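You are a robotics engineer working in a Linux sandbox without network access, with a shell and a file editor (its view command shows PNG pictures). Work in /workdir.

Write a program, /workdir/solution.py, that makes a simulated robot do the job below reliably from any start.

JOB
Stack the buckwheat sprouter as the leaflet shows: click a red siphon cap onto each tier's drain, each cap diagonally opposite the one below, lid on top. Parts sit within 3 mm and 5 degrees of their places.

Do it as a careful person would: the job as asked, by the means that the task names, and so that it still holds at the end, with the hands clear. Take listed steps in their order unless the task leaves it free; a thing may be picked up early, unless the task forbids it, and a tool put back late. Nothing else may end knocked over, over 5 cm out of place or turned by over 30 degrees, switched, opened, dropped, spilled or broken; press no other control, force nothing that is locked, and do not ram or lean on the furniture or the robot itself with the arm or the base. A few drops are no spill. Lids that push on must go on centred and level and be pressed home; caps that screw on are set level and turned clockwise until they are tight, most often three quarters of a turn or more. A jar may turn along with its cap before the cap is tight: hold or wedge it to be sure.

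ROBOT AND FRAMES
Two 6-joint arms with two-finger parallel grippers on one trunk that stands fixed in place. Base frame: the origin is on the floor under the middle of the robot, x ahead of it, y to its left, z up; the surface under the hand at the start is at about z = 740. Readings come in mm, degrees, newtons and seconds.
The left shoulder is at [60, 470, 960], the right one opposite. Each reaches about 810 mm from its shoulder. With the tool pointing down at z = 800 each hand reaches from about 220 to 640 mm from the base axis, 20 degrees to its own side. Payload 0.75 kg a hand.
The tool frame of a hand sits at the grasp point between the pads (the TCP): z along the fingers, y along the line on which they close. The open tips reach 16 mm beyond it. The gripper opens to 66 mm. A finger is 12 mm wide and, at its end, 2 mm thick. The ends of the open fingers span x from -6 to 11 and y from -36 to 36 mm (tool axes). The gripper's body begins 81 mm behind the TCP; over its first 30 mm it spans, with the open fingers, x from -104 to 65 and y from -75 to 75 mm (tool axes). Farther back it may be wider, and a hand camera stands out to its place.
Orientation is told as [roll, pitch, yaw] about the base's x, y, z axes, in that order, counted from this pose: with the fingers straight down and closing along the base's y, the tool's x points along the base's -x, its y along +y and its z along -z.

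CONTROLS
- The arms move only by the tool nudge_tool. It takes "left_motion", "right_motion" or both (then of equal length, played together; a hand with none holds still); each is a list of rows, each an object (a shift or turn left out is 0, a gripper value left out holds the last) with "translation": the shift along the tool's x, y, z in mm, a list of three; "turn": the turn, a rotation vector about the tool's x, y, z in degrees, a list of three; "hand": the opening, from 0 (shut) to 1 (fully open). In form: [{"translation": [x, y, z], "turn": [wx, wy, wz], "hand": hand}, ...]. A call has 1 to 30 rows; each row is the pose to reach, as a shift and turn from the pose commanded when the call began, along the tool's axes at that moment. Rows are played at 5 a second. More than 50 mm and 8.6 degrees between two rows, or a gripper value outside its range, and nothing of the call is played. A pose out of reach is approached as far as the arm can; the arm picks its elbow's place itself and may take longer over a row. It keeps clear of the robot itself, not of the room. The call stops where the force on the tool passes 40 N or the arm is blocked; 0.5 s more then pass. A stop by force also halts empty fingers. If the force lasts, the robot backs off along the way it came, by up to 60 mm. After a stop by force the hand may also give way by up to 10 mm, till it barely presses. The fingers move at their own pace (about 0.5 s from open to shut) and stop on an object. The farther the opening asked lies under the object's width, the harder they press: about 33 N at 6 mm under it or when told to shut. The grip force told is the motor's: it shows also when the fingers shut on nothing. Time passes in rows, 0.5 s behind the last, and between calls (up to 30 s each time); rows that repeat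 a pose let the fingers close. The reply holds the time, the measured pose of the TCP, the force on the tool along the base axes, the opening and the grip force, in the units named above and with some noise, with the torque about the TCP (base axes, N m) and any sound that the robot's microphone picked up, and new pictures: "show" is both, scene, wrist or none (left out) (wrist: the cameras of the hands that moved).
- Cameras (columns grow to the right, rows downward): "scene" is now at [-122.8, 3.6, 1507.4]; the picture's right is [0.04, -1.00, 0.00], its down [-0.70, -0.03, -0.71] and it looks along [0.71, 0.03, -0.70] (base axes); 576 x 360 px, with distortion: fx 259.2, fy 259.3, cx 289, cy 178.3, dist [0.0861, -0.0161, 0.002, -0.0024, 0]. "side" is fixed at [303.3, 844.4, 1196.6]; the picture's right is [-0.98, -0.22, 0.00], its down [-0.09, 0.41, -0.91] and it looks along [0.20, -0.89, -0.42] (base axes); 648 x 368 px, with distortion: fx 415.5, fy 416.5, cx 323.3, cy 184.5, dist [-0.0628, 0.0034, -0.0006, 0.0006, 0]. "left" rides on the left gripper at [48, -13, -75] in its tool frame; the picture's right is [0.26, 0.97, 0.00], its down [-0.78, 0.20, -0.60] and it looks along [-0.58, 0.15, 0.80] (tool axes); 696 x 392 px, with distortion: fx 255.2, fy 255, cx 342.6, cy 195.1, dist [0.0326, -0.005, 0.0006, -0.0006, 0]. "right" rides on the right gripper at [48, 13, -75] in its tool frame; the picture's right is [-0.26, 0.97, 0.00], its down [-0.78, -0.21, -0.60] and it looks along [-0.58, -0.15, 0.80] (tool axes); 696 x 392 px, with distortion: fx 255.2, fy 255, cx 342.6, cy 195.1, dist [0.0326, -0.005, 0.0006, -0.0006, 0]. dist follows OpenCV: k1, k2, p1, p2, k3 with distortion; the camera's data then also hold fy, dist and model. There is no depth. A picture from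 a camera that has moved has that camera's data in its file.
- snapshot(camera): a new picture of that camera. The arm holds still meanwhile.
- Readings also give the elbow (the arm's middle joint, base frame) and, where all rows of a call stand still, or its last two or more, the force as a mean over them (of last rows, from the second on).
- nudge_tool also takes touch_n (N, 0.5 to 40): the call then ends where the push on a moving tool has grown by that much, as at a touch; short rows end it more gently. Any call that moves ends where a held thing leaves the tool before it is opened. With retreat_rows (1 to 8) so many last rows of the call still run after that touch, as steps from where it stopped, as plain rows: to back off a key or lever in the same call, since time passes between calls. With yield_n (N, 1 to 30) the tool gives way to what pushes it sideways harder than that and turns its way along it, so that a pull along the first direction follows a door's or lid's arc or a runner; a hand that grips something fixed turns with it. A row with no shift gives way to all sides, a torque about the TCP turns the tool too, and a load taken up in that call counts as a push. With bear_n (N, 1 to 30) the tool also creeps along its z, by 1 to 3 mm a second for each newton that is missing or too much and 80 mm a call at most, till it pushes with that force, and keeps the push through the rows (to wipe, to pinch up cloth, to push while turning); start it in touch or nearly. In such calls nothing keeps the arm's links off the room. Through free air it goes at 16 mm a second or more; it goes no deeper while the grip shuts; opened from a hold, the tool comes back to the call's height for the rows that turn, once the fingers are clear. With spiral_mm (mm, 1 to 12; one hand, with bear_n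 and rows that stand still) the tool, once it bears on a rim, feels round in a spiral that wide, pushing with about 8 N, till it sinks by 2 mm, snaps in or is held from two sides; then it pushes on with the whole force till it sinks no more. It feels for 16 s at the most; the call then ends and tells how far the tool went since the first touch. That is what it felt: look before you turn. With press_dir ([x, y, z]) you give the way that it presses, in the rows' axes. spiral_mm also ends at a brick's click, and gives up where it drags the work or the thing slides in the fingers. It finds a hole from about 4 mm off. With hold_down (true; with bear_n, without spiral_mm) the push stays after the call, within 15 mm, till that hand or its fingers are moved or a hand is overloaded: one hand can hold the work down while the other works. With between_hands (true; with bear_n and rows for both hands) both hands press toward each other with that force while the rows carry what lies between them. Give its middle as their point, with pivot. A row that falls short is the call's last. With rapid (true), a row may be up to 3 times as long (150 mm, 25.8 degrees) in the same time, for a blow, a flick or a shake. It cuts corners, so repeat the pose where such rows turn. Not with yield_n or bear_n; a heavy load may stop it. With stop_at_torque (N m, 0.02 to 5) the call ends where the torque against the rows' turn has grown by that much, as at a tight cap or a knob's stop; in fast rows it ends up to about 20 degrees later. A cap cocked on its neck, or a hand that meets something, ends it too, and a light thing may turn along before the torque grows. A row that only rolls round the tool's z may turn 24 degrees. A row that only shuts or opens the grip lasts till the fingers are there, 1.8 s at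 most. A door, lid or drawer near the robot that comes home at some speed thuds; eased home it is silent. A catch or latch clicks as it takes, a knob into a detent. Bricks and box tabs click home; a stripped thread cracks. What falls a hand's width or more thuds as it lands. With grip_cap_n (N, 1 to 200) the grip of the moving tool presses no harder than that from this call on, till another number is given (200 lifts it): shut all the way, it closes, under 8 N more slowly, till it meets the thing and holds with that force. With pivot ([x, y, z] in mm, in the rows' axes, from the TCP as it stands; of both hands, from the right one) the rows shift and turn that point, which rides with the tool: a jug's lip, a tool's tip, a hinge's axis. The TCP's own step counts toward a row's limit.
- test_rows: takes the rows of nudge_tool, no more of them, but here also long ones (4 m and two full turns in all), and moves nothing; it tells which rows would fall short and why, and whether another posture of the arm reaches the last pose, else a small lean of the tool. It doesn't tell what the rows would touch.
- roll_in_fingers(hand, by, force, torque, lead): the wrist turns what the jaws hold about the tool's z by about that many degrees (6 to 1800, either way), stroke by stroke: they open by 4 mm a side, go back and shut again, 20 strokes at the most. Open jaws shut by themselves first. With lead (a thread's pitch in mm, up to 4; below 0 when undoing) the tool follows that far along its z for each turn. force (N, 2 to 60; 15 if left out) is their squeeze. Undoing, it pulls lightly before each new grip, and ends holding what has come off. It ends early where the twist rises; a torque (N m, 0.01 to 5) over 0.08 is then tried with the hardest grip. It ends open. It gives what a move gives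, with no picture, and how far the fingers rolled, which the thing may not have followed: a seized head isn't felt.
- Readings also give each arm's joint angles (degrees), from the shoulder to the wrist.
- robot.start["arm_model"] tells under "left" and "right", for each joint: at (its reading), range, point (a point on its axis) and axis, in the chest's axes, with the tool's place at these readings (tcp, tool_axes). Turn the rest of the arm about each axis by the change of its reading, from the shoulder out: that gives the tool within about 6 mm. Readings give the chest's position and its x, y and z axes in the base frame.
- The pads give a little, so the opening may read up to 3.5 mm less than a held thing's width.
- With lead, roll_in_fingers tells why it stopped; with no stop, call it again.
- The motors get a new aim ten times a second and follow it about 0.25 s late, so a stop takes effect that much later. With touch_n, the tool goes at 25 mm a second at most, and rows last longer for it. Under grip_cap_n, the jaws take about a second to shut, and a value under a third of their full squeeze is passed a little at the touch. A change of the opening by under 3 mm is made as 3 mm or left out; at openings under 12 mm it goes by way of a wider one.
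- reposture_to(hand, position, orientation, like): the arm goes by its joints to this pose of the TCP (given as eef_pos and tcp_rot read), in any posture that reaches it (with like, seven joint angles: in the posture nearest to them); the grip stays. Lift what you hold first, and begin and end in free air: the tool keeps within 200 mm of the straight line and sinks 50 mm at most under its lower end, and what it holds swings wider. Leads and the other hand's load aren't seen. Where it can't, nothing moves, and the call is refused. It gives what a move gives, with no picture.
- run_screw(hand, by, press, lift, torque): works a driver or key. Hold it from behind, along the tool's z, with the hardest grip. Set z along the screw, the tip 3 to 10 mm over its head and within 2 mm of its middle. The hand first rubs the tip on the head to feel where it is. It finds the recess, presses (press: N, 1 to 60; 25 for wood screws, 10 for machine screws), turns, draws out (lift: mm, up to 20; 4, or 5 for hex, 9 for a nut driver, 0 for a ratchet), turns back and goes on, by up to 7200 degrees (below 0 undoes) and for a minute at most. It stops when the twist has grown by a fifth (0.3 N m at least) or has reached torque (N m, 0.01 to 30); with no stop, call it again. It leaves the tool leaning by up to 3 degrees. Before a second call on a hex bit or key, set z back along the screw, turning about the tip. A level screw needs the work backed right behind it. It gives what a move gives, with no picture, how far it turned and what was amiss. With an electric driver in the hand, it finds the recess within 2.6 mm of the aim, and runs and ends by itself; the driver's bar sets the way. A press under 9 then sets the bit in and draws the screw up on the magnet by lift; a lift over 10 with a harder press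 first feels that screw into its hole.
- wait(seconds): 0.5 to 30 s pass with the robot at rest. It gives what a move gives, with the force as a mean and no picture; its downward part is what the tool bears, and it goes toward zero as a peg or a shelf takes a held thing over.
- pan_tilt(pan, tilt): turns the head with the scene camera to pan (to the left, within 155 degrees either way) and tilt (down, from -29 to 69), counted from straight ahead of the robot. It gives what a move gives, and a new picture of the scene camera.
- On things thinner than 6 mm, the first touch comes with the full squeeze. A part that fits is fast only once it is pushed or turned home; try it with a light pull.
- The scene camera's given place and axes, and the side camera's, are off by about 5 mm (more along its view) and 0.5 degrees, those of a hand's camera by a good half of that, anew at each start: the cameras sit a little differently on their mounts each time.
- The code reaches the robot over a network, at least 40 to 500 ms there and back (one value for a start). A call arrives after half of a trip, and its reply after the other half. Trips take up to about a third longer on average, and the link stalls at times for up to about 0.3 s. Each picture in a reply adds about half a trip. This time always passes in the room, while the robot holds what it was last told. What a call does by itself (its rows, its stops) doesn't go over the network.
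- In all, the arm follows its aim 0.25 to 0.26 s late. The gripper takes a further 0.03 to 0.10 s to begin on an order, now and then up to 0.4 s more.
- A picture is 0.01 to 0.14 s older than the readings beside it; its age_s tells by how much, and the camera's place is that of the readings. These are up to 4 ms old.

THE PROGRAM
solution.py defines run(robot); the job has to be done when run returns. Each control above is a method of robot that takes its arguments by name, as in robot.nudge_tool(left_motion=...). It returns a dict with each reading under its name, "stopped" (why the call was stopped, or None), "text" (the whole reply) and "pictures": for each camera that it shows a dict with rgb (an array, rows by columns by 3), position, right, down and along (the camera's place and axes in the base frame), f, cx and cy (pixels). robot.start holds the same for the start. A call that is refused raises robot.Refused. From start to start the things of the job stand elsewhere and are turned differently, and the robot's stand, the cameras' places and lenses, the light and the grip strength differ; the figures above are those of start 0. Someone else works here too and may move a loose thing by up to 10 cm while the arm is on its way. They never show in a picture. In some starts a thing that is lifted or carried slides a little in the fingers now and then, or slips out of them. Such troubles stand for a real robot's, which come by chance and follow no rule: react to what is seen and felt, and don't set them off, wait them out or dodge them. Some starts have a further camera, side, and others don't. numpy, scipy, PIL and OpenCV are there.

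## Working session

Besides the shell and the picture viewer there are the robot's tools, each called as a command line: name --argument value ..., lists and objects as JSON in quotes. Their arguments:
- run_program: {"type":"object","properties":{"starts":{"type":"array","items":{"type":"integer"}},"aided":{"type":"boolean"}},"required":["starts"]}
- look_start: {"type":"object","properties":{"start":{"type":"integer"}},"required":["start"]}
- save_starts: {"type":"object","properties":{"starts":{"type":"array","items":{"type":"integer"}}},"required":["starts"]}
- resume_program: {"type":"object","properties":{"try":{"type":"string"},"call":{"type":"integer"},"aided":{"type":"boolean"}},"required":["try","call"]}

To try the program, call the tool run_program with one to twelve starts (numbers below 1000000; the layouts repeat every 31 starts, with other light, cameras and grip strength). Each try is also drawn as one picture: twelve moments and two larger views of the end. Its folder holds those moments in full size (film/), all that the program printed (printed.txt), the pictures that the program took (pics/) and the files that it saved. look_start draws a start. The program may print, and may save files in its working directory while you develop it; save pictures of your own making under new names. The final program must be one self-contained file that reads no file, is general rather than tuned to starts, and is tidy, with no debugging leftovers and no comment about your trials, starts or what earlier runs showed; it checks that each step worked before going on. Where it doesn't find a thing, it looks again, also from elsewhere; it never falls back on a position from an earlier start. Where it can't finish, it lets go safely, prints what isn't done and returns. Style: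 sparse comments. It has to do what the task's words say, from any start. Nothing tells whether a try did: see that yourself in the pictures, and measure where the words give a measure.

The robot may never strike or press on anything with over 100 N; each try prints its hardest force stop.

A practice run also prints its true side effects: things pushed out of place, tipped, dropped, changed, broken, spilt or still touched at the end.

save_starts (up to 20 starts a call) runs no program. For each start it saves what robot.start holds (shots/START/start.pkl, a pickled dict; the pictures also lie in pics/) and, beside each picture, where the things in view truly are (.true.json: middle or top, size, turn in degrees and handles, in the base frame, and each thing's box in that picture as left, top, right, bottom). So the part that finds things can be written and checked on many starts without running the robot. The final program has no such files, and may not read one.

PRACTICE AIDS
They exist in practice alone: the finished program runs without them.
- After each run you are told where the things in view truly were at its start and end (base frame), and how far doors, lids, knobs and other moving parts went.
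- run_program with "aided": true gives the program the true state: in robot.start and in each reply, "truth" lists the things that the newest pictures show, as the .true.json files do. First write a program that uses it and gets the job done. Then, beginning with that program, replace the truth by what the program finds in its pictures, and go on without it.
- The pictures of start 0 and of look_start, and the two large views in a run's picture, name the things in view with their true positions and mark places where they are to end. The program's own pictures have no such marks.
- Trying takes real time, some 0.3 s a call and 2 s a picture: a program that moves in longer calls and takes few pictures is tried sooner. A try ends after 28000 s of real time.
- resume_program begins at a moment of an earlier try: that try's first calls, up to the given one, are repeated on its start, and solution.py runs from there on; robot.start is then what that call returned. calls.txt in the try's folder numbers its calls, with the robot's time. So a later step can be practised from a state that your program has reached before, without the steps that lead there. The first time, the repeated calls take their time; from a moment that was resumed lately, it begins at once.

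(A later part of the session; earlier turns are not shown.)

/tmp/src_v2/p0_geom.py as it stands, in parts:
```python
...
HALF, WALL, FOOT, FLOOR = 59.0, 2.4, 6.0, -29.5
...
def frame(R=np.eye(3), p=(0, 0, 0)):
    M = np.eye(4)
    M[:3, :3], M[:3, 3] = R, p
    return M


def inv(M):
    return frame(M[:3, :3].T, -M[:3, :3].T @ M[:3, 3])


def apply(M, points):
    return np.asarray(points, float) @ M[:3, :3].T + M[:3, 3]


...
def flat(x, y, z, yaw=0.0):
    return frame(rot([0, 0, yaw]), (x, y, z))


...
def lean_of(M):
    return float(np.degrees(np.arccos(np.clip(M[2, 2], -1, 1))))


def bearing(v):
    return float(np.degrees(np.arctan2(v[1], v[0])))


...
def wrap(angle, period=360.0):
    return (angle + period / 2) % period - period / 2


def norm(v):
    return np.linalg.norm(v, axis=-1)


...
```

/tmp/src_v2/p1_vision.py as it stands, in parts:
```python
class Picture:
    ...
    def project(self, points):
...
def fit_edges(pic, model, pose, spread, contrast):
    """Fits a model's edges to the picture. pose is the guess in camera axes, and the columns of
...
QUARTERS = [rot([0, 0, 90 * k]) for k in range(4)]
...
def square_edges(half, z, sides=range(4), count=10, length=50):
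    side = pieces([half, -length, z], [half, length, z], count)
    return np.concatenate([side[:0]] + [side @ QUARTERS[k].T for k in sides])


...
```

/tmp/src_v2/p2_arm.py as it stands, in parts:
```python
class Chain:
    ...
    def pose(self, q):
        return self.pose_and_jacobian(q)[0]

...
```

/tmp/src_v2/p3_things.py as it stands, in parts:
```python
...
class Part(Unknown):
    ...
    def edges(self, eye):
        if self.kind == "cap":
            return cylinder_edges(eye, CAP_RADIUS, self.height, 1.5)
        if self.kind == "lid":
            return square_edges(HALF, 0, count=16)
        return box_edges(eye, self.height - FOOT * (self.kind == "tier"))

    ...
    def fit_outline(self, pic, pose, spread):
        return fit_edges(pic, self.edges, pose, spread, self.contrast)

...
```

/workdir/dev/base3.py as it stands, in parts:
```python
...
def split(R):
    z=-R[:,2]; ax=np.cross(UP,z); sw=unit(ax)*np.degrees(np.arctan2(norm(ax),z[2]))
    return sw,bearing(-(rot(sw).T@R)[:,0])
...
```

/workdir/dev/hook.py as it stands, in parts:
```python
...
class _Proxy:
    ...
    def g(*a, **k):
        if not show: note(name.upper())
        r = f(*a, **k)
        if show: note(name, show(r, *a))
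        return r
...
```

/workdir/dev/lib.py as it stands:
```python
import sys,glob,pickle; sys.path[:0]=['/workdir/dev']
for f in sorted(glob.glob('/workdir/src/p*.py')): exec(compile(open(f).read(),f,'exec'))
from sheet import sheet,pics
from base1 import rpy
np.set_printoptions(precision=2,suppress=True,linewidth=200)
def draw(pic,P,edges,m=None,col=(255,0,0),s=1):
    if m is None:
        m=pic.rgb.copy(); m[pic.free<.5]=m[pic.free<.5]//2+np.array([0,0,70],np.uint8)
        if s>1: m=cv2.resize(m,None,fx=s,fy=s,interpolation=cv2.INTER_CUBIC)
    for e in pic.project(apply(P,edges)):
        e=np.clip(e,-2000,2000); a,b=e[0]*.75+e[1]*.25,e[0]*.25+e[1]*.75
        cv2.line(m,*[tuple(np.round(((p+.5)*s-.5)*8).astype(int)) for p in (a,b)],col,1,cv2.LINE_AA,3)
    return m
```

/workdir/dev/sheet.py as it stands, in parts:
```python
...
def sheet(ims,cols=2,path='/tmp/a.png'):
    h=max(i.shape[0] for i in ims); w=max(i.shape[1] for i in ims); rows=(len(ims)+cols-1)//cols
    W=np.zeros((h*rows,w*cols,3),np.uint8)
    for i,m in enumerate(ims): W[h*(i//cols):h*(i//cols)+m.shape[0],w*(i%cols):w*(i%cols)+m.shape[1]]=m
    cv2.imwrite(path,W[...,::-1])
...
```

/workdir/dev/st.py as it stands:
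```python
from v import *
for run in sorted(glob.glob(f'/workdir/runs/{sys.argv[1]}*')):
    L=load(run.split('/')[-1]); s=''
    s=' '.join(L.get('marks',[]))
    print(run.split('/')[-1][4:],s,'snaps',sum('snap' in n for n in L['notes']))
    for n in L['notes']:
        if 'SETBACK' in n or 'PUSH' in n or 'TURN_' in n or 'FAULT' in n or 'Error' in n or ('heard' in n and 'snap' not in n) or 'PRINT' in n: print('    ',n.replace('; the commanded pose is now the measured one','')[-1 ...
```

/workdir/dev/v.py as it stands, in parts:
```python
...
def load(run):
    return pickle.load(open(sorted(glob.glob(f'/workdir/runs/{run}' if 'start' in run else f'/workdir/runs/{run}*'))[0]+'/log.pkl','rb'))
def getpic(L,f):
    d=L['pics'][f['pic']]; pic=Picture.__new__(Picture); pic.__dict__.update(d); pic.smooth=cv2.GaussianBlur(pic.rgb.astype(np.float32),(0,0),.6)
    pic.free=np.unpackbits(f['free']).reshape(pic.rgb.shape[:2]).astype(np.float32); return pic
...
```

run_program --starts '[17,22,24,25,26,27,28,29,30,31]' --aided true

```text
start 17: the program ran to its end; ended at 656 s after 319 calls; force stops 0; side effects: sprouter tier0 was dropped, not set down; sprouter lid was dropped, not set down; picture: runs/022_start17/film.png
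truly, at the start (base frame, mm): sprouting tier middle [484.0, 205.0, 763.0], turned 0.0 degrees; sprouting tier middle [629.0, 229.0, 763.0], turned -90.0 degrees; sprouting tier middle [601.0, -298.0, 763.0], turned 180.0 degrees; sprouter lid middle [456.0, -288.0, 760.0], turned -90.0 degrees; sprouter drip basin middle [579.0, -49.0, 758.0], turned 44.0 degrees; siphon cap middle [454.0, 335.0, 753.0], turned -90.0 degrees; siphon cap middle [509.0, 335.0, 753.0], turned -90.0 degrees; siphon cap middle [456.0, -403.0, 753.0], turned -90.0 degrees; sprouter parts tray middle [554.0, 249.0, 745.0], turned -90.0 degrees; sprouter fittings tray middle [526.0, -328.0, 745.0], turned -90.0 degrees
truly, at the end (base frame, mm): sprouting tier middle [300.0, 4.0, 789.0], turned -90.0 degrees; sprouting tier middle [302.0, 4.0, 853.0], turned -90.0 degrees; sprouting tier middle [301.0, 4.0, 821.0], turned 90.0 degrees; sprouter lid middle [302.0, 4.0, 882.0], turned 0.0 degrees; sprouter drip basin middle [301.0, 4.0, 758.0], turned 0.0 degrees; siphon cap middle [271.0, 34.0, 821.0], turned -121.0 degrees; siphon cap middle [332.0, -26.0, 853.0], turned -121.0 degrees; siphon cap middle [330.0, -26.0, 789.0], turned -30.0 degrees; brown gift box lid flap middle [315.0, -639.0, 741.0], turned to 0.0 degrees (shut 90.0, open 0.0); brown gift box left lid wing middle [215.0, -732.0, 741.0], turned to 0.0 degrees (shut 90.0, open 0.0); brown gift box lid middle [315.0, -735.0, 741.0], turned to 0.0 degrees (shut 90.0, open 0.0); brown gift box right lid wing middle [415.0, -732.0, 741.0], turned to 0.0 degrees (shut 90.0, open 0.0); brown gift box back wall middle [315.0, -836.0, 741.0], turned to -0.0 degrees (shut 90.0, open 0.0); sprouter fittings tray middle [526.0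, -328.0, 745.0], turned -90.0 degrees; brown gift box left back ear middle [205.0, -836.0, 741.0], turned to 0.0 degrees (shut 90.0, open 0.0); granola bar middle [510.0, -770.0, 748.0], turned -87.0 degrees
truly, parts that move: brown gift box lid flap turns from 90 (shut) to 0 (open) degrees: 0 at the start, 0 to 0 on the way, 0 at the end; brown gift box left lid wing turns from 90 (shut) to 0 (open) degrees: 0 at the start, 0 to 0 on the way, 0 at the end; brown gift box lid turns from 90 (shut) to 0 (open) degrees: 0 at the start, 0 to 0 on the way, 0 at the end; brown gift box right lid wing turns from 90 (shut) to 0 (open) degrees: 0 at the start, 0 to 0 on the way, 0 at the end; brown gift box back wall turns from 90 (shut) to 0 (open) degrees: -0 at the start, -0 to -0 on the way, -0 at the end; brown gift box left back ear turns from 90 (shut) to 0 (open) degrees: 0 at the start, 0 to 0 on the way, 0 at the end; brown gift box right back ear turns from 90 (shut) to 0 (open) degrees: 0 at the start, 0 to 0 on the way, 0 at the end
The sprouter is stacked.

start 22: the program ran to its end; ended at 318 s after 119 calls; force stops 0; side effects: none; picture: runs/022_start22/film.png
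truly, at the start (base frame, mm): sprouting tier middle [483.0, 180.0, 763.0], turned 1.0 degrees; sprouting tier middle [628.0, 207.0, 763.0], turned -89.0 degrees; sprouting tier middle [588.0, -319.0, 763.0], turned 168.0 degrees; sprouter lid middle [448.0, -278.0, 760.0], turned -102.0 degrees; sprouter drip basin middle [591.0, -84.0, 758.0], turned 168.0 degrees; siphon cap middle [451.0, 309.0, 753.0], turned -89.0 degrees; siphon cap middle [506.0, 310.0, 753.0], turned -89.0 degrees; siphon cap middle [424.0, -390.0, 753.0], turned -102.0 degrees; sprouter fittings tray middle [508.0, -332.0, 745.0], turned -102.0 degrees; sprouter parts tray middle [552.0, 226.0, 745.0], turned -89.0 degrees
truly, at the end (base frame, mm): sprouting tier middle [305.0, 1.0, 789.0], turned -89.0 degrees; sprouting tier middle [628.0, 207.0, 763.0], turned -89.0 degrees; sprouting tier middle [588.0, -319.0, 763.0], turned 168.0 degrees; sprouter lid middle [448.0, -278.0, 760.0], turned -102.0 degrees; sprouter drip basin middle [305.0, 2.0, 758.0], turned -89.0 degrees; siphon cap middle [451.0, 309.0, 753.0], turned -89.0 degrees; siphon cap middle [506.0, 310.0, 753.0], turned -89.0 degrees; siphon cap middle [209.0, -64.0, 748.0], turned -52.0 degrees; brown gift box lid flap middle [315.0, -639.0, 741.0], turned to 0.0 degrees (shut 90.0, open 0.0); brown gift box left lid wing middle [215.0, -732.0, 741.0], turned to 0.0 degrees (shut 90.0, open 0.0); brown gift box lid middle [315.0, -735.0, 741.0], turned to 0.0 degrees (shut 90.0, open 0.0); brown gift box right lid wing middle [416.0, -732.0, 741.0], turned to 0.0 degrees (shut 90.0, open 0.0); sprouter fittings tray middle [508.0, -332.0, 745.0], turned -102.0 degrees; brown gift box back wall middle [315.0,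 -836.0, 741.0], turned to -0.0 degrees (shut 90.0, open 0.0); brown gift box left back ear middle [205.0, -836.0, 741.0], turned to 0.0 degrees (shut 90.0, open 0.0); granola bar middle [510.0, -770.0, 748.0], turned -87.0 degrees
truly, parts that move: brown gift box lid flap turns from 90 (shut) to 0 (open) degrees: 0 at the start, 0 to 0 on the way, 0 at the end; brown gift box left lid wing turns from 90 (shut) to 0 (open) degrees: 0 at the start, 0 to 0 on the way, 0 at the end; brown gift box lid turns from 90 (shut) to 0 (open) degrees: 0 at the start, 0 to 0 on the way, 0 at the end; brown gift box right lid wing turns from 90 (shut) to 0 (open) degrees: 0 at the start, 0 to 0 on the way, 0 at the end; brown gift box back wall turns from 90 (shut) to 0 (open) degrees: -0 at the start, -0 to -0 on the way, -0 at the end; brown gift box left back ear turns from 90 (shut) to 0 (open) degrees: 0 at the start, 0 to 0 on the way, 0 at the end; brown gift box right back ear turns from 90 (shut) to 0 (open) degrees: 0 at the start, 0 to 0 on the way, 0 at the end
Not done: lowest cap, middle tier, middle cap, top tier, top cap, lid (no hand can get at the fallen cap).

start 24: the program ran to its end; ended at 631 s after 258 calls; force stops 0; side effects: none; picture: runs/022_start24/film.png
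truly, at the start (base frame, mm): sprouting tier middle [480.0, 286.0, 763.0], turned -2.0 degrees; sprouting tier middle [625.0, 306.0, 763.0], turned -92.0 degrees; sprouting tier middle [620.0, -288.0, 763.0], turned -176.0 degrees; sprouter lid middle [475.0, -288.0, 760.0], turned -86.0 degrees; sprouter drip basin middle [546.0, -21.0, 758.0], turned -111.0 degrees; siphon cap middle [453.0, 416.0, 753.0], turned -92.0 degrees; siphon cap middle [508.0, 415.0, 753.0], turned -92.0 degrees; siphon cap middle [483.0, -403.0, 753.0], turned -86.0 degrees; sprouter fittings tray middle [547.0, -323.0, 745.0], turned -86.0 degrees; sprouter parts tray middle [551.0, 329.0, 745.0], turned -92.0 degrees
truly, at the end (base frame, mm): sprouting tier middle [302.0, 1.0, 789.0], turned -91.0 degrees; sprouting tier middle [303.0, 3.0, 853.0], turned -91.0 degrees; sprouting tier middle [302.0, 2.0, 821.0], turned 89.0 degrees; sprouter lid middle [303.0, 4.0, 882.0], turned -1.0 degrees; sprouter drip basin middle [301.0, 1.0, 758.0], turned 179.0 degrees; siphon cap middle [333.0, -28.0, 853.0], turned 147.0 degrees; siphon cap middle [273.0, 33.0, 821.0], turned -152.0 degrees; siphon cap middle [331.0, -29.0, 789.0], turned -27.0 degrees; brown gift box lid flap middle [315.0, -589.0, 741.0], turned to 0.0 degrees (shut 90.0, open 0.0); brown gift box left lid wing middle [215.0, -682.0, 741.0], turned to 0.0 degrees (shut 90.0, open 0.0); brown gift box lid middle [315.0, -685.0, 741.0], turned to 0.0 degrees (shut 90.0, open 0.0); brown gift box right lid wing middle [416.0, -682.0, 741.0], turned to 0.0 degrees (shut 90.0, open 0.0); brown gift box back wall middle [315.0, -786.0, 741.0], turned to -0.0 degrees (shut 90.0, open 0.0); brown gift box left back ear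 middle [205.0, -786.0, 741.0], turned to 0.0 degrees (shut 90.0, open 0.0); brown gift box right back ear middle [426.0, -786.0, 741.0], turned to 0.0 degrees (shut 90.0, open 0.0); granola bar middle [510.0, -720.0, 748.0], turned -87.0 degrees
truly, parts that move: brown gift box lid flap turns from 90 (shut) to 0 (open) degrees: 0 at the start, 0 to 0 on the way, 0 at the end; brown gift box left lid wing turns from 90 (shut) to 0 (open) degrees: 0 at the start, 0 to 0 on the way, 0 at the end; brown gift box lid turns from 90 (shut) to 0 (open) degrees: 0 at the start, 0 to 0 on the way, 0 at the end; brown gift box right lid wing turns from 90 (shut) to 0 (open) degrees: 0 at the start, 0 to 0 on the way, 0 at the end; brown gift box back wall turns from 90 (shut) to 0 (open) degrees: -0 at the start, -0 to -0 on the way, -0 at the end; brown gift box left back ear turns from 90 (shut) to 0 (open) degrees: 0 at the start, 0 to 0 on the way, 0 at the end; brown gift box right back ear turns from 90 (shut) to 0 (open) degrees: 0 at the start, 0 to 0 on the way, 0 at the end
The sprouter is stacked.

start 25: the program ran to its end; ended at 618 s after 268 calls; force stops 0; side effects: none; picture: runs/022_start25/film.png
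truly, at the start (base frame, mm): sprouting tier middle [473.0, 192.0, 763.0], turned -5.0 degrees; sprouting tier middle [619.0, 206.0, 763.0], turned -95.0 degrees; sprouting tier middle [600.0, -402.0, 763.0], turned 172.0 degrees; sprouter lid middle [458.0, -372.0, 760.0], turned -98.0 degrees; sprouter drip basin middle [582.0, -146.0, 758.0], turned -49.0 degrees; siphon cap middle [453.0, 324.0, 753.0], turned -95.0 degrees; siphon cap middle [508.0, 320.0, 753.0], turned -95.0 degrees; siphon cap middle [442.0, -486.0, 753.0], turned -98.0 degrees; sprouter parts tray middle [546.0, 232.0, 745.0], turned -95.0 degrees
truly, at the end (base frame, mm): sprouting tier middle [302.0, 0.0, 789.0], turned 180.0 degrees; sprouting tier middle [303.0, 1.0, 821.0], turned 0.0 degrees; sprouting tier middle [303.0, 0.0, 853.0], turned 180.0 degrees; sprouter lid middle [303.0, 1.0, 882.0], turned 0.0 degrees; sprouter drip basin middle [302.0, 0.0, 758.0], turned 90.0 degrees; siphon cap middle [333.0, 31.0, 821.0], turned -126.0 degrees; siphon cap middle [273.0, -29.0, 853.0], turned -125.0 degrees; siphon cap middle [272.0, -30.0, 789.0], turned -39.0 degrees; brown gift box lid flap middle [315.0, -689.0, 741.0], turned to 0.0 degrees (shut 90.0, open 0.0); brown gift box left lid wing middle [215.0, -782.0, 741.0], turned to 0.0 degrees (shut 90.0, open 0.0); brown gift box lid middle [315.0, -785.0, 741.0], turned to 0.0 degrees (shut 90.0, open 0.0); sprouter fittings tray middle [522.0, -421.0, 745.0], turned -98.0 degrees; brown gift box right lid wing middle [415.0, -782.0, 741.0], turned to 0.0 degrees (shut 90.0, open 0.0); brown gift box back wall middle [315.0, -886.0, 741.0], turned to -0.0 degrees (shut 90.0, open 0.0); brown gift box left back ear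 middle [205.0, -886.0, 741.0], turned to 0.0 degrees (shut 90.0, open 0.0)
truly, parts that move: brown gift box lid flap turns from 90 (shut) to 0 (open) degrees: 0 at the start, 0 to 0 on the way, 0 at the end; brown gift box left lid wing turns from 90 (shut) to 0 (open) degrees: 0 at the start, 0 to 0 on the way, 0 at the end; brown gift box lid turns from 90 (shut) to 0 (open) degrees: 0 at the start, 0 to 0 on the way, 0 at the end; brown gift box right lid wing turns from 90 (shut) to 0 (open) degrees: 0 at the start, 0 to 0 on the way, 0 at the end; brown gift box back wall turns from 90 (shut) to 0 (open) degrees: -0 at the start, -0 to -0 on the way, -0 at the end; brown gift box left back ear turns from 90 (shut) to 0 (open) degrees: 0 at the start, 0 to 0 on the way, 0 at the end; brown gift box right back ear turns from 90 (shut) to 0 (open) degrees: 0 at the start, 0 to 0 on the way, 0 at the end
The sprouter is stacked.

start 26: the program ran to its end; ended at 561 s after 264 calls; force stops 0; side effects: none; picture: runs/022_start26/film.png
truly, at the start (base frame, mm): sprouting tier middle [485.0, 190.0, 763.0], turned 0.0 degrees; sprouting tier middle [630.0, 215.0, 763.0], turned -90.0 degrees; sprouting tier middle [591.0, -363.0, 763.0], turned 163.0 degrees; sprouter lid middle [454.0, -312.0, 760.0], turned -107.0 degrees; sprouter drip basin middle [564.0, -53.0, 758.0], turned 169.0 degrees; siphon cap middle [455.0, 320.0, 753.0], turned -90.0 degrees; siphon cap middle [510.0, 320.0, 753.0], turned -90.0 degrees; siphon cap middle [422.0, -422.0, 753.0], turned -107.0 degrees; sprouter fittings tray middle [510.0, -370.0, 745.0], turned -107.0 degrees
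truly, at the end (base frame, mm): sprouting tier middle [305.0, 2.0, 789.0], turned 180.0 degrees; sprouting tier middle [305.0, 2.0, 821.0], turned -1.0 degrees; sprouting tier middle [306.0, 2.0, 853.0], turned 179.0 degrees; sprouter lid middle [305.0, 1.0, 882.0], turned -1.0 degrees; sprouter drip basin middle [305.0, 1.0, 758.0], turned -90.0 degrees; siphon cap middle [335.0, 32.0, 821.0], turned -126.0 degrees; siphon cap middle [275.0, -28.0, 853.0], turned -124.0 degrees; siphon cap middle [275.0, -28.0, 789.0], turned -47.0 degrees; brown gift box lid flap middle [315.0, -689.0, 741.0], turned to 0.0 degrees (shut 90.0, open 0.0); brown gift box left lid wing middle [215.0, -782.0, 741.0], turned to 0.0 degrees (shut 90.0, open 0.0); brown gift box lid middle [315.0, -785.0, 741.0], turned to 0.0 degrees (shut 90.0, open 0.0); sprouter fittings tray middle [510.0, -370.0, 745.0], turned -107.0 degrees; brown gift box right lid wing middle [415.0, -782.0, 741.0], turned to 0.0 degrees (shut 90.0, open 0.0); brown gift box back wall middle [315.0, -886.0, 741.0], turned to -0.0 degrees (shut 90.0, open 0.0); brown gift box left back ear middle [205.0, -886.0, 741.0], turned to 0.0 degrees (shut 90.0, open 0.0)
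truly, parts that move: brown gift box lid flap turns from 90 (shut) to 0 (open) degrees: 0 at the start, 0 to 0 on the way, 0 at the end; brown gift box left lid wing turns from 90 (shut) to 0 (open) degrees: 0 at the start, 0 to 0 on the way, 0 at the end; brown gift box lid turns from 90 (shut) to 0 (open) degrees: 0 at the start, 0 to 0 on the way, 0 at the end; brown gift box right lid wing turns from 90 (shut) to 0 (open) degrees: 0 at the start, 0 to 0 on the way, 0 at the end; brown gift box back wall turns from 90 (shut) to 0 (open) degrees: -0 at the start, -0 to -0 on the way, -0 at the end; brown gift box left back ear turns from 90 (shut) to 0 (open) degrees: 0 at the start, 0 to 0 on the way, 0 at the end; brown gift box right back ear turns from 90 (shut) to 0 (open) degrees: 0 at the start, 0 to 0 on the way, 0 at the end
The sprouter is stacked.

start 27: the program ran to its end; ended at 544 s after 269 calls; force stops 0; side effects: none; picture: runs/022_start27/film.png
truly, at the start (base frame, mm): sprouting tier middle [471.0, 197.0, 763.0], turned -5.0 degrees; sprouting tier middle [618.0, 210.0, 763.0], turned -95.0 degrees; sprouting tier middle [610.0, -339.0, 763.0], turned -177.0 degrees; sprouter lid middle [465.0, -338.0, 760.0], turned -87.0 degrees; sprouter drip basin middle [586.0, -52.0, 758.0], turned -133.0 degrees; siphon cap middle [452.0, 329.0, 753.0], turned -95.0 degrees; siphon cap middle [507.0, 324.0, 753.0], turned -95.0 degrees; siphon cap middle [472.0, -453.0, 753.0], turned -87.0 degrees; sprouter parts tray middle [545.0, 236.0, 745.0], turned -95.0 degrees; sprouter fittings tray middle [537.0, -374.0, 745.0], turned -87.0 degrees
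truly, at the end (base frame, mm): sprouting tier middle [305.0, 4.0, 789.0], turned -90.0 degrees; sprouting tier middle [304.0, 5.0, 853.0], turned -90.0 degrees; sprouting tier middle [305.0, 5.0, 821.0], turned 90.0 degrees; sprouter lid middle [305.0, 6.0, 882.0], turned 0.0 degrees; sprouter drip basin middle [306.0, 3.0, 758.0], turned 180.0 degrees; siphon cap middle [275.0, 35.0, 821.0], turned -125.0 degrees; siphon cap middle [334.0, -25.0, 853.0], turned -125.0 degrees; siphon cap middle [335.0, -26.0, 789.0], turned -37.0 degrees; brown gift box lid flap middle [315.0, -689.0, 741.0], turned to 0.0 degrees (shut 90.0, open 0.0); brown gift box left lid wing middle [215.0, -782.0, 741.0], turned to 0.0 degrees (shut 90.0, open 0.0); brown gift box lid middle [315.0, -785.0, 741.0], turned to 0.0 degrees (shut 90.0, open 0.0); brown gift box right lid wing middle [415.0, -782.0, 741.0], turned to 0.0 degrees (shut 90.0, open 0.0); sprouter fittings tray middle [537.0, -374.0, 745.0], turned -87.0 degrees; brown gift box back wall middle [315.0, -886.0, 741.0], turned to -0.0 degrees (shut 90.0, open 0.0); brown gift box left back ear middle [205.0, -886.0, 741.0], turned to 0.0 degrees (shut 90.0, open 0.0)
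truly, parts that move: brown gift box lid flap turns from 90 (shut) to 0 (open) degrees: 0 at the start, 0 to 0 on the way, 0 at the end; brown gift box left lid wing turns from 90 (shut) to 0 (open) degrees: 0 at the start, 0 to 0 on the way, 0 at the end; brown gift box lid turns from 90 (shut) to 0 (open) degrees: 0 at the start, 0 to 0 on the way, 0 at the end; brown gift box right lid wing turns from 90 (shut) to 0 (open) degrees: 0 at the start, 0 to 0 on the way, 0 at the end; brown gift box back wall turns from 90 (shut) to 0 (open) degrees: -0 at the start, -0 to -0 on the way, -0 at the end; brown gift box left back ear turns from 90 (shut) to 0 (open) degrees: 0 at the start, 0 to 0 on the way, 0 at the end; brown gift box right back ear turns from 90 (shut) to 0 (open) degrees: 0 at the start, 0 to 0 on the way, 0 at the end
The sprouter is stacked.

start 28: the program ran to its end; ended at 660 s after 281 calls; force stops 0; side effects: none; picture: runs/022_start28/film.png
truly, at the start (base frame, mm): sprouting tier middle [485.0, 190.0, 763.0], turned 0.0 degrees; sprouting tier middle [630.0, 215.0, 763.0], turned -90.0 degrees; sprouting tier middle [587.0, -325.0, 763.0], turned -171.0 degrees; sprouter lid middle [442.0, -338.0, 760.0], turned -81.0 degrees; sprouter drip basin middle [547.0, -31.0, 758.0], turned 2.0 degrees; siphon cap middle [455.0, 320.0, 753.0], turned -90.0 degrees; siphon cap middle [510.0, 320.0, 753.0], turned -90.0 degrees; siphon cap middle [460.0, -451.0, 753.0], turned -81.0 degrees; sprouter fittings tray middle [517.0, -367.0, 745.0], turned -81.0 degrees
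truly, at the end (base frame, mm): sprouting tier middle [304.0, 1.0, 789.0], turned -180.0 degrees; sprouting tier middle [304.0, 1.0, 821.0], turned 0.0 degrees; sprouting tier middle [304.0, 1.0, 853.0], turned 180.0 degrees; sprouter lid middle [303.0, 0.0, 882.0], turned 0.0 degrees; sprouter drip basin middle [304.0, 1.0, 758.0], turned 0.0 degrees; siphon cap middle [334.0, 31.0, 821.0], turned -126.0 degrees; siphon cap middle [273.0, -29.0, 853.0], turned -120.0 degrees; siphon cap middle [274.0, -29.0, 789.0], turned -22.0 degrees; brown gift box lid flap middle [315.0, -689.0, 741.0], turned to 0.0 degrees (shut 90.0, open 0.0); brown gift box left lid wing middle [215.0, -782.0, 741.0], turned to 0.0 degrees (shut 90.0, open 0.0); brown gift box lid middle [315.0, -785.0, 741.0], turned to 0.0 degrees (shut 90.0, open 0.0); sprouter fittings tray middle [517.0, -367.0, 745.0], turned -81.0 degrees; brown gift box right lid wing middle [415.0, -782.0, 741.0], turned to 0.0 degrees (shut 90.0, open 0.0); brown gift box back wall middle [315.0, -886.0, 741.0], turned to -0.0 degrees (shut 90.0, open 0.0); brown gift box left back ear middle [205.0, -886.0, 741.0], turned to 0.0 degrees (shut 90.0, open 0.0)
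truly, parts that move: brown gift box lid flap turns from 90 (shut) to 0 (open) degrees: 0 at the start, 0 to 0 on the way, 0 at the end; brown gift box lid turns from 90 (shut) to 0 (open) degrees: 0 at the start, 0 to 0 on the way, 0 at the end; brown gift box left lid wing turns from 90 (shut) to 0 (open) degrees: 0 at the start, 0 to 0 on the way, 0 at the end; brown gift box right lid wing turns from 90 (shut) to 0 (open) degrees: 0 at the start, 0 to 0 on the way, 0 at the end; brown gift box back wall turns from 90 (shut) to 0 (open) degrees: -0 at the start, -0 to -0 on the way, -0 at the end; brown gift box right back ear turns from 90 (shut) to 0 (open) degrees: 0 at the start, 0 to 0 on the way, 0 at the end; brown gift box left back ear turns from 90 (shut) to 0 (open) degrees: 0 at the start, 0 to 0 on the way, 0 at the end
The sprouter is stacked.

start 29: the program ran to its end; ended at 539 s after 248 calls; force stops 0; side effects: none; picture: runs/022_start29/film.png
truly, at the start (base frame, mm): sprouting tier middle [486.0, 279.0, 763.0], turned 1.0 degrees; sprouting tier middle [631.0, 306.0, 763.0], turned -89.0 degrees; sprouting tier middle [621.0, -238.0, 763.0], turned 175.0 degrees; sprouter lid middle [477.0, -214.0, 760.0], turned -95.0 degrees; sprouter drip basin middle [565.0, 2.0, 758.0], turned 11.0 degrees; siphon cap middle [454.0, 408.0, 753.0], turned -89.0 degrees; siphon cap middle [509.0, 409.0, 753.0], turned -89.0 degrees; siphon cap middle [466.0, -328.0, 753.0], turned -95.0 degrees; sprouter fittings tray middle [543.0, -260.0, 745.0], turned -95.0 degrees; sprouter parts tray middle [555.0, 325.0, 745.0], turned -89.0 degrees
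truly, at the end (base frame, mm): sprouting tier middle [308.0, -3.0, 789.0], turned -90.0 degrees; sprouting tier middle [307.0, -2.0, 853.0], turned -90.0 degrees; sprouting tier middle [307.0, -3.0, 821.0], turned 90.0 degrees; sprouter lid middle [308.0, -2.0, 882.0], turned 0.0 degrees; sprouter drip basin middle [309.0, -3.0, 758.0], turned 90.0 degrees; siphon cap middle [337.0, -32.0, 853.0], turned -88.0 degrees; siphon cap middle [277.0, 27.0, 821.0], turned -149.0 degrees; siphon cap middle [338.0, -33.0, 789.0], turned -66.0 degrees; brown gift box lid flap middle [315.0, -589.0, 741.0], turned to 0.0 degrees (shut 90.0, open 0.0); brown gift box left lid wing middle [215.0, -682.0, 741.0], turned to 0.0 degrees (shut 90.0, open 0.0); brown gift box lid middle [315.0, -685.0, 741.0], turned to 0.0 degrees (shut 90.0, open 0.0); brown gift box right lid wing middle [416.0, -682.0, 741.0], turned to 0.0 degrees (shut 90.0, open 0.0); brown gift box back wall middle [315.0, -786.0, 741.0], turned to -0.0 degrees (shut 90.0, open 0.0); brown gift box left back ear middle [205.0, -786.0, 741.0], turned to 0.0 degrees (shut 90.0, open 0.0); granola bar middle [510.0, -720.0, 748.0], turned -87.0 degrees; brown gift box right back ear middle [426.0, -786.0, 741.0], turned to 0.0 degrees (shut 90.0, open 0.0)
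truly, parts that move: brown gift box lid flap turns from 90 (shut) to 0 (open) degrees: 0 at the start, 0 to 0 on the way, 0 at the end; brown gift box lid turns from 90 (shut) to 0 (open) degrees: 0 at the start, 0 to 0 on the way, 0 at the end; brown gift box left lid wing turns from 90 (shut) to 0 (open) degrees: 0 at the start, 0 to 0 on the way, 0 at the end; brown gift box right lid wing turns from 90 (shut) to 0 (open) degrees: 0 at the start, 0 to 0 on the way, 0 at the end; brown gift box back wall turns from 90 (shut) to 0 (open) degrees: -0 at the start, -0 to -0 on the way, -0 at the end; brown gift box left back ear turns from 90 (shut) to 0 (open) degrees: 0 at the start, 0 to 0 on the way, 0 at the end; brown gift box right back ear turns from 90 (shut) to 0 (open) degrees: 0 at the start, 0 to 0 on the way, 0 at the end
The sprouter is stacked.

start 30: the program ran to its end; ended at 552 s after 260 calls; force stops 0; side effects: none; picture: runs/022_start30/film.png
truly, at the start (base frame, mm): sprouting tier middle [485.0, 218.0, 763.0], turned 0.0 degrees; sprouting tier middle [629.0, 244.0, 763.0], turned -90.0 degrees; sprouting tier middle [577.0, -369.0, 763.0], turned -172.0 degrees; sprouter lid middle [432.0, -378.0, 760.0], turned -82.0 degrees; sprouter drip basin middle [563.0, -125.0, 758.0], turned -5.0 degrees; siphon cap middle [453.0, 347.0, 753.0], turned -90.0 degrees; siphon cap middle [508.0, 348.0, 753.0], turned -90.0 degrees; siphon cap middle [448.0, -492.0, 753.0], turned -82.0 degrees; sprouter fittings tray middle [507.0, -409.0, 745.0], turned -82.0 degrees
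truly, at the end (base frame, mm): sprouting tier middle [298.0, 6.0, 789.0], turned -90.0 degrees; sprouting tier middle [298.0, 6.0, 821.0], turned 90.0 degrees; sprouting tier middle [299.0, 6.0, 853.0], turned -89.0 degrees; sprouter lid middle [299.0, 6.0, 882.0], turned 1.0 degrees; sprouter drip basin middle [298.0, 5.0, 758.0], turned 0.0 degrees; siphon cap middle [268.0, 36.0, 821.0], turned -121.0 degrees; siphon cap middle [329.0, -24.0, 853.0], turned -119.0 degrees; siphon cap middle [328.0, -24.0, 789.0], turned -14.0 degrees; brown gift box lid flap middle [315.0, -689.0, 741.0], turned to 0.0 degrees (shut 90.0, open 0.0); sprouter fittings tray middle [507.0, -409.0, 745.0], turned -82.0 degrees; brown gift box left lid wing middle [215.0, -782.0, 741.0], turned to 0.0 degrees (shut 90.0, open 0.0); brown gift box lid middle [315.0, -785.0, 741.0], turned to 0.0 degrees (shut 90.0, open 0.0); brown gift box right lid wing middle [415.0, -782.0, 741.0], turned to 0.0 degrees (shut 90.0, open 0.0); brown gift box back wall middle [315.0, -886.0, 741.0], turned to -0.0 degrees (shut 90.0, open 0.0); brown gift box left back ear middle [205.0, -886.0, 741.0], turned to 0.0 degrees (shut 90.0, open 0.0)
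truly, parts that move: brown gift box lid flap turns from 90 (shut) to 0 (open) degrees: 0 at the start, 0 to 0 on the way, 0 at the end; brown gift box left lid wing turns from 90 (shut) to 0 (open) degrees: 0 at the start, 0 to 0 on the way, 0 at the end; brown gift box lid turns from 90 (shut) to 0 (open) degrees: 0 at the start, 0 to 0 on the way, 0 at the end; brown gift box right lid wing turns from 90 (shut) to 0 (open) degrees: 0 at the start, 0 to 0 on the way, 0 at the end; brown gift box back wall turns from 90 (shut) to 0 (open) degrees: -0 at the start, -0 to -0 on the way, -0 at the end; brown gift box left back ear turns from 90 (shut) to 0 (open) degrees: 0 at the start, 0 to 0 on the way, 0 at the end; brown gift box right back ear turns from 90 (shut) to 0 (open) degrees: 0 at the start, 0 to 0 on the way, 0 at the end
The sprouter is stacked.

start 31: the program ran to its end; ended at 544 s after 253 calls; force stops 0; side effects: none; picture: runs/022_start31/film.png
truly, at the start (base frame, mm): sprouting tier middle [482.0, 260.0, 763.0], turned -1.0 degrees; sprouting tier middle [627.0, 283.0, 763.0], turned -91.0 degrees; sprouting tier middle [593.0, -298.0, 763.0], turned 168.0 degrees; sprouter lid middle [453.0, -257.0, 760.0], turned -102.0 degrees; sprouter drip basin middle [483.0, -30.0, 758.0], turned -3.0 degrees; siphon cap middle [454.0, 391.0, 753.0], turned -91.0 degrees; siphon cap middle [509.0, 390.0, 753.0], turned -91.0 degrees; siphon cap middle [428.0, -370.0, 753.0], turned -102.0 degrees; sprouter parts tray middle [552.0, 304.0, 745.0], turned -91.0 degrees
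truly, at the end (base frame, mm): sprouting tier middle [298.0, 1.0, 789.0], turned 180.0 degrees; sprouting tier middle [299.0, 0.0, 821.0], turned 0.0 degrees; sprouting tier middle [298.0, 0.0, 853.0], turned 180.0 degrees; sprouter lid middle [299.0, 1.0, 882.0], turned 0.0 degrees; sprouter drip basin middle [298.0, 2.0, 758.0], turned 90.0 degrees; siphon cap middle [329.0, 30.0, 821.0], turned -151.0 degrees; siphon cap middle [268.0, -30.0, 853.0], turned -43.0 degrees; brown gift box lid flap middle [315.0, -589.0, 741.0], turned to 0.0 degrees (shut 90.0, open 0.0); brown gift box left lid wing middle [215.0, -682.0, 741.0], turned to 0.0 degrees (shut 90.0, open 0.0); brown gift box lid middle [315.0, -685.0, 741.0], turned to 0.0 degrees (shut 90.0, open 0.0); brown gift box right lid wing middle [416.0, -682.0, 741.0], turned to 0.0 degrees (shut 90.0, open 0.0); brown gift box back wall middle [315.0, -786.0, 741.0], turned to -0.0 degrees (shut 90.0, open 0.0); brown gift box left back ear middle [205.0, -786.0, 741.0], turned to 0.0 degrees (shut 90.0, open 0.0); granola bar middle [510.0, -720.0, 748.0], turned -87.0 degrees; brown gift box right back ear middle [426.0, -786.0, 741.0], turned to 0.0 degrees (shut 90.0, open 0.0); sprouter fittings tray middle [513.0, -311.0, 745.0], turned -102.0 degrees
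truly, parts that move: brown gift box lid flap turns from 90 (shut) to 0 (open) degrees: 0 at the start, 0 to 0 on the way, 0 at the end; brown gift box lid turns from 90 (shut) to 0 (open) degrees: 0 at the start, 0 to 0 on the way, 0 at the end; brown gift box left lid wing turns from 90 (shut) to 0 (open) degrees: 0 at the start, 0 to 0 on the way, 0 at the end; brown gift box right lid wing turns from 90 (shut) to 0 (open) degrees: 0 at the start, 0 to 0 on the way, 0 at the end; brown gift box back wall turns from 90 (shut) to 0 (open) degrees: -0 at the start, -0 to -0 on the way, -0 at the end; brown gift box left back ear turns from 90 (shut) to 0 (open) degrees: 0 at the start, 0 to 0 on the way, 0 at the end; brown gift box right back ear turns from 90 (shut) to 0 (open) degrees: 0 at the start, 0 to 0 on the way, 0 at the end
The sprouter is stacked.
```

```bash
cd /workdir/dev && python3 st.py 022 | uniq -f1
```

```text
start17 t2 =1 c4 c3 =-0 t2 =0 c5 c1 =0 t2 =2 c1 c1 =0 l1 =1 snaps 3
     #74 FAULT drop tier {'by': (0, 0, 0)}
     #76   | heard: thud
     #78 SETBACK injected
     #177 FAULT drop cap {'by': (22, -22, -10)}
     #181 SETBACK injected
     #283 FAULT drop lid {'by': (0, 0, 0)}
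     #285   | heard: thud
     #287 SETBACK injected
start22 t2 =2 snaps 0
     #101 FAULT drop cap {'by': (0, 0, 0)}
     #103   | heard: thud
     #105 SETBACK injected
     #115 TURN_CAP
     #115 SETBACK no hand can get at the fallen cap
     #119 TURN_CAP
     #119 SETBACK no hand can get at the fallen cap
     #119 TURN_CAP
     #119 SETBACK no hand can get at the fallen cap
     #119 TURN_CAP
     #119 SETBACK no hand can get at the fallen cap
     #119 TURN_CAP
     #119 SETBACK no hand can get at the fallen cap
     #119 TURN_CAP
     #119 SETBACK no hand can get at the fallen cap
start24 t1 =1 c12 c5 c0 =-0 t2 =-0 c5 c0 =0 t2 =2 c3 c-1 =0 l2 =1 snaps 3
start25 t-1 =-2 c3 c2 =-0 t2 =2 c5 c1 =-0 t1 =0 c3 c-1 =-0 l1 =1 snaps 3
start26 t1 =1 c4 c1 =-0 t1 =1 c5 c3 =-0 t-1 =-1 c4 c-0 =-0 l-0 =-0 snaps 3
start27 t1 =1 c5 c1 =1 =-0 t2 =1 c5 c-0 =-0 t2 =2 c4 c-0 =0 l1 =1 snaps 3
     #123 PUSH_CAP
start28 t1 =0 c5 c-0 =-0 t1 =0 c5 c2 =0 t-0 =-0 c8 c-1 =-0 l-0 =0 snaps 3
     #193 SETBACK the right arm was stopped: stopped in row 5 (right hand): the held thing left the tool
start29 t0 =0 c5 c1 =-0 t1 =0 c5 c0 =0 t2 =1 c9 c1 =1 l1 =1 snaps 3
start30 t1 =1 c3 c2 =-0 t3 =2 c5 c0 =-0 t1 =-0 c4 c-0 =0 l2 =2 snaps 3
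start31 t-2 =-2 c3 c1 =0 t1 =1 c3 c2 =0 t2 =1 c5 c-0 =-1 l1 =1 snaps 3
```

```bash
cd /workdir; cp -r src /tmp/src_v3; cd dev && cat > al.py <<'EOF'
from v import *
def last(L,upto=None):
    for n,kw,r in L['calls'][:upto][::-1]:
        if r.get('truth'): yield r['truth']
def stack(T):
    b=[t for t in T if 'basin' in t['name']]
    if not b: return None
    b=np.array(b[0]['centre']); out=sorted((t['centre'][2],t['name'],np.array(t['centre'])[:2]-b[:2]) for t in T if t['name'] in('sprouting tier','sprouter lid') and norm(np.array(t['centre'])[:2]-b[:2])<12)
    return b,out
def show(T):
    s=stack(T)
    return s and f"b{s[0][0]:.0f},{s[0][1]:.0f} "+' '.join(f"({d[0]:.0f},{d[1]:.0f})" for z,n,d in s[1])
if __name__=='__main__':
  for a in sys.argv[1:]:
    for run in sorted(glob.glob(f'/workdir/runs/{a}' if 'start' in a else f'/workdir/runs/{a}*')):
        L=load(run.split('/')[-1])
        if 'start' in a:
            p=None
            for i,(n,kw,r) in enumerate(L['calls']):
                s=r.get('truth') and show(r['truth'])
                if s and s!=p: print(i+1,'L' if 'left_motion' in kw else 'R',s); p=s
            print([n for n in L['notes'] if 'STACK' in n or 'FIT_CAP' in n or 'RELEASE' in n])
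        else:
            T=next(T for T in last(L) if stack(T)); print(run.split('/')[-1],show(T),'max %.1f'%max(norm(d) for z,n,d in stack(T)[1]))
EOF
python3 al.py 017 018 022 022_start24 022_start27; python3 -c "
from v import *
L=load('022_start24'); print([t for t in L['truth'] if 'basin' in t['name']])"
```

```text
017_start12 b306,0 (0,0) (0,-1) (0,-1) (1,-1) max 1.4
017_start13 b300,0 (1,1) (1,1) (2,1) (2,2) max 2.8
017_start6 b303,0 (0,0) (1,0) (2,-1) (2,0) max 2.2
018_start14 b300,1 (0,0) (0,0) (0,0) (1,0) max 1.0
018_start15 b306,-2 (-1,0) (-1,0) (0,0) (-1,-1) max 1.4
018_start16 b306,-1 (0,0) (0,1) (0,2) (1,2) max 2.2
018_start17 b300,3 (0,0) (0,0) (0,1) (1,1) max 1.4
018_start18 b309,-7 (0,0) (0,-1) (-1,0) (-1,0) max 1.0
018_start19 b296,-2 (0,-1) (0,-1) (0,-2) (1,-1) max 2.0
018_start20 b312,-1 (1,0) (1,-1) (1,-1) (0,0) max 1.4
018_start21 b310,0 (1,0) (1,0) (2,0) (2,0) max 2.0
018_start22 b305,1 (0,-1) (1,-1) (1,-1) (2,0) max 2.0
018_start23 b301,-2 (-1,-1) (-1,-2) (-1,-2) (-2,-1) max 2.2
022_start17 b301,4 (-1,0) (0,0) (1,0) (1,0) max 1.0
022_start22 b305,2 (0,-1) max 1.0
022_start24 b301,1 (1,0) (1,1) (2,2) (2,3) max 3.6
022_start25 b302,0 (0,0) (1,1) (1,0) (1,1) max 1.4
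022_start26 b305,1 (0,1) (0,1) (1,1) (0,0) max 1.4
022_start27 b306,3 (-1,1) (-1,2) (-2,2) (-1,3) max 3.2
022_start28 b304,1 (0,0) (0,0) (0,0) (-1,-1) max 1.4
022_start29 b309,-3 (-1,0) (-2,0) (-2,1) (-1,1) max 2.2
022_start30 b298,5 (0,1) (0,1) (1,1) (1,1) max 1.4
022_start31 b298,2 (0,-1) (1,-2) (0,-2) (1,-1) max 2.2
1 R b546,-21 
49 R b546,-20 
50 R b545,-24 
52 R b302,-2 
53 R b303,1 
54 R b302,0 
73 L b302,0 (-5,3)
74 L b302,0 (-5,4)
75 L b302,0 (-5,5)
76 L b302,0 (-2,3)
78 L b302,0 (0,4)
79 L b302,0 (-1,4)
80 L b301,3 (0,0)
81 L b302,3 (-1,-1)
108 R b302,3 (0,0)
115 R b302,3 (0,-1)
116 R b302,3 (-1,0)
119 R b301,3 (0,-1)
121 R b301,2 (1,0)
138 R b301,2 (1,0) (-2,-2)
139 R b301,2 (1,0) (-2,-3)
140 R b301,2 (1,0) (0,-2)
142 R b301,2 (1,0) (0,-1)
143 R b301,1 (1,0) (1,0)
172 L b301,1 (0,0) (1,1)
191 L b301,1 (0,0) (1,1) (2,2)
193 L b301,1 (0,0) (1,1) (1,2)
194 L b301,1 (0,0) (1,1) (2,1)
196 L b301,1 (0,0) (1,1) (1,1)
197 L b301,1 (1,0) (1,1) (2,1)
221 L b301,1 (1,0) (1,1) (2,2)
244 R b301,1 (1,0) (1,1) (2,2) (-1,1)
246 R b301,1 (1,0) (1,1) (2,2) (2,0)
247 R b301,1 (1,0) (1,1) (2,2) (1,1)
248 R b301,1 (1,0) (1,1) (2,2) (3,3)
249 R b301,1 (1,0) (1,1) (2,2) (2,3)
['#54 RELEASE', '#58 STACK', '#81 RELEASE', '#85 FIT_CAP', '#120 RELEASE', '#124 STACK', '#144 RELEASE', '#148 FIT_CAP', '#175 RELEASE', '#179 STACK', '#198 RELEASE', '#202 FIT_CAP', '#223 RELEASE', '#227 STACK', '#250 RELEASE']
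1 R b586,-52 
48 R b586,-51 
49 R b584,-54 
50 R b583,-54 
51 R b303,-1 
52 R b304,3 
53 R b305,4 
74 L b305,4 (0,1)
75 L b305,4 (0,0)
76 L b305,4 (0,-1)
77 L b305,4 (-2,1)
78 L b305,4 (0,0)
79 L b305,4 (-1,1)
80 L b305,4 (0,1)
81 L b305,4 (-1,0)
110 R b305,4 (-1,-1)
120 R b306,3 (1,-1)
148 R b306,3 (1,-1) (-1,-1)
150 R b306,3 (1,-1) (-1,0)
152 R b306,3 (0,0) (0,0)
153 R b306,3 (0,0) (-1,-1)
154 R b306,3 (0,0) (-1,0)
155 R b306,3 (0,0) (0,0)
156 R b306,3 (0,0) (0,1)
182 L b306,3 (0,0) (-1,1)
186 L b306,3 (0,1) (-1,1)
202 L b306,3 (0,1) (-1,1) (-2,3)
203 L b306,3 (0,1) (-1,1) (-3,2)
204 L b306,3 (0,1) (-1,1) (-2,2)
205 L b306,3 (0,1) (-1,1) (-1,2)
229 L b306,3 (0,1) (-1,1) (-2,2)
235 L b306,3 (-1,1) (-1,2) (-2,2)
254 R b306,3 (-1,1) (-1,2) (-2,2) (-1,3)
256 R b306,3 (-1,1) (-1,2) (-2,2) (0,3)
257 R b306,3 (-1,1) (-1,2) (-2,2) (-1,2)
259 R b306,3 (-1,1) (-1,2) (-2,2) (-1,3)
['#53 RELEASE', '#57 STACK', '#82 RELEASE', '#86 FIT_CAP', '#119 RELEASE', '#134 STACK', '#156 RELEASE', '#160 FIT_CAP', '#186 RELEASE', '#190 STACK', '#206 RELEASE', '#210 FIT_CAP', '#235 RELEASE', '#239 STACK', '#261 RELEASE']
[{'name': 'sprouter drip basin', 'centre': [301.0, 1.0, 758.0], 'size': [118.0, 118.0, 36.0], 'yaw': 179.0, 'tilt': 0, 'foot_top_z': [740.0, 776.0]}]
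```

```bash
cd /workdir/dev && cat > sh.py <<'EOF'
from al import *
def foot(eye): return square_edges(HALF,-36,[k for k,q in enumerate(QUARTERS) if q[:,0]@eye>HALF+15],12)
def band(eye): 
    s=[k for k,q in enumerate(QUARTERS) if q[:,0]@eye>HALF+15]; return square_edges(HALF,0,s,12)[:,::-1]
ims=[];E=[]
for run in sum([sorted(glob.glob(f'/workdir/runs/{a}*')) for a in sys.argv[1:]],[]):
    L=load(run.split('/')[-1]); F=[f for f in L['fits'] if f['kind']=='lid' and not f['held']]
    f=[g for g in F if g['pic']==F[-1]['pic']][0]; pic=getpic(L,f)
    T=next(T for T in last(L) if stack(T)); s=stack(T)
    if len(s[1])<4: continue
    W=pic.pose@f['pose']; level=flat(*W[:3,3],wrap(bearing(W[:3,0]),90))
    lid=Part('lid'); g=lid.fit_outline(pic,inv(pic.pose)@level,np.diag([2,2,2,.25,.25,1]))
    home=g.pose@frame(p=[0,0,-99]); out=[]
    for m in (foot,band):
        h=fit_edges(pic,m,home,np.diag([2.5,2.5,.1,0,0,.7]),green_inside); out.append((-(inv(home)@h.pose)[:2,3],h))
    print(run[-7:],inv(home)[:3,3].round(),'lean %.1f'%lean_of(pic.pose@g.pose),'true',s[1][-1][2],*[f"{d} {h.support:.2f}" for d,h in out])
    E.append(np.r_[out[0][0]-s[1][-1][2],out[1][0]-s[1][-1][2]+s[1][0][2]])
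    if len(ims)<4:
        m=draw(pic,g.pose,lid.edges(None),cv2.resize(pic.rgb,None,fx=2,fy=2,interpolation=cv2.INTER_CUBIC),(255,0,255),2); m=draw(pic,out[0][1].pose,foot(inv(home)[:3,3]),m,(255,0,0),2)
        c=pic.project(apply(g.pose,[0,0,-40.])); ims.append(cv2.getRectSubPix(m,(560,500),tuple(map(float,c*2))))
print(np.mean(E,0),np.std(E,0)); sheet(ims[:2],2)
EOF
python3 sh.py 017 018 022
```

```text
start12 [ -91. -139.  214.] lean 0.2 true [ 1. -1.] [-0.08 -1.82] 0.54 [ 0.79 -0.09] 0.49
start13 [ -92. -133.  206.] lean 0.1 true [2. 2.] [1.65 1.1 ] 0.55 [1.18 1.96] 0.53
_start6 [ -93. -137.  213.] lean 0.2 true [2. 0.] [ 2.09 -0.51] 0.50 [1.94 0.3 ] 0.51
start14 [ -97. -140.  207.] lean 0.2 true [1. 0.] [ 0.04 -0.45] 0.48 [0.82 0.57] 0.47
start15 [ -91. -136.  207.] lean 0.1 true [-1. -1.] [-1.39 -1.63] 0.48 [-0.29 -0.65] 0.41
start16 [ -95. -132.  205.] lean 0.2 true [1. 2.] [0.62 0.58] 0.54 [1.24 1.64] 0.49
start17 [ -94. -138.  213.] lean 0.1 true [1. 1.] [-0.14  0.2 ] 0.53 [0.77 1.13] 0.52
start18 [ -93. -135.  205.] lean 0.3 true [-1.  0.] [-2.32 -1.01] 0.48 [-2.33  0.33] 0.50
start19 [ -94. -140.  209.] lean 0.1 true [ 1. -1.] [ 0.78 -1.34] 0.54 [1.51 0.04] 0.47
start20 [ -93. -135.  209.] lean 0.3 true [0. 0.] [-0.18 -1.98] 0.51 [-0.4  -0.19] 0.43
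start21 [ -90. -138.  212.] lean 0.2 true [2. 0.] [ 1.15 -0.74] 0.55 [0.62 0.23] 0.56
start22 [ -96. -133.  207.] lean 0.3 true [2. 0.] [ 0.99 -1.68] 0.55 [1.36 0.08] 0.51
start23 [ -92. -136.  206.] lean 0.2 true [-2. -1.] [-2.82 -1.41] 0.56 [-1.65  0.08] 0.50
start17 [ -95. -139.  211.] lean 0.0 true [1. 0.] [-0.05 -0.62] 0.53 [0.9  0.39] 0.52
start24 [ -90. -137.  203.] lean 0.1 true [2. 3.] [1.31 1.87] 0.51 [1.28 3.04] 0.46
start25 [ -92. -133.  206.] lean 0.2 true [1. 1.] [0.37 0.16] 0.53 [0.95 1.17] 0.46
start26 [ -87. -136.  207.] lean 0.1 true [0. 0.] [-0.51 -0.94] 0.54 [-0.08  0.14] 0.48
start27 [ -94. -132.  207.] lean 0.3 true [-1.  3.] [-1.95  1.31] 0.52 [-0.84  2.26] 0.51
start28 [ -91. -137.  203.] lean 0.1 true [-1. -1.] [-2.67 -1.77] 0.51 [-1.65 -0.61] 0.48
start29 [ -94. -139.  214.] lean 0.1 true [-1.  1.] [-0.97  1.05] 0.48 [-0.09  2.19] 0.42
start30 [ -90. -133.  206.] lean 0.2 true [1. 1.] [ 0.42 -0.14] 0.52 [-0.02  0.78] 0.55
start31 [ -93. -139.  212.] lean 0.0 true [ 1. -1.] [-0.44 -1.67] 0.55 [-0.12  0.32] 0.46
[-0.73 -0.88 -0.32  0.32] [0.46 0.47 0.53 0.48]
```

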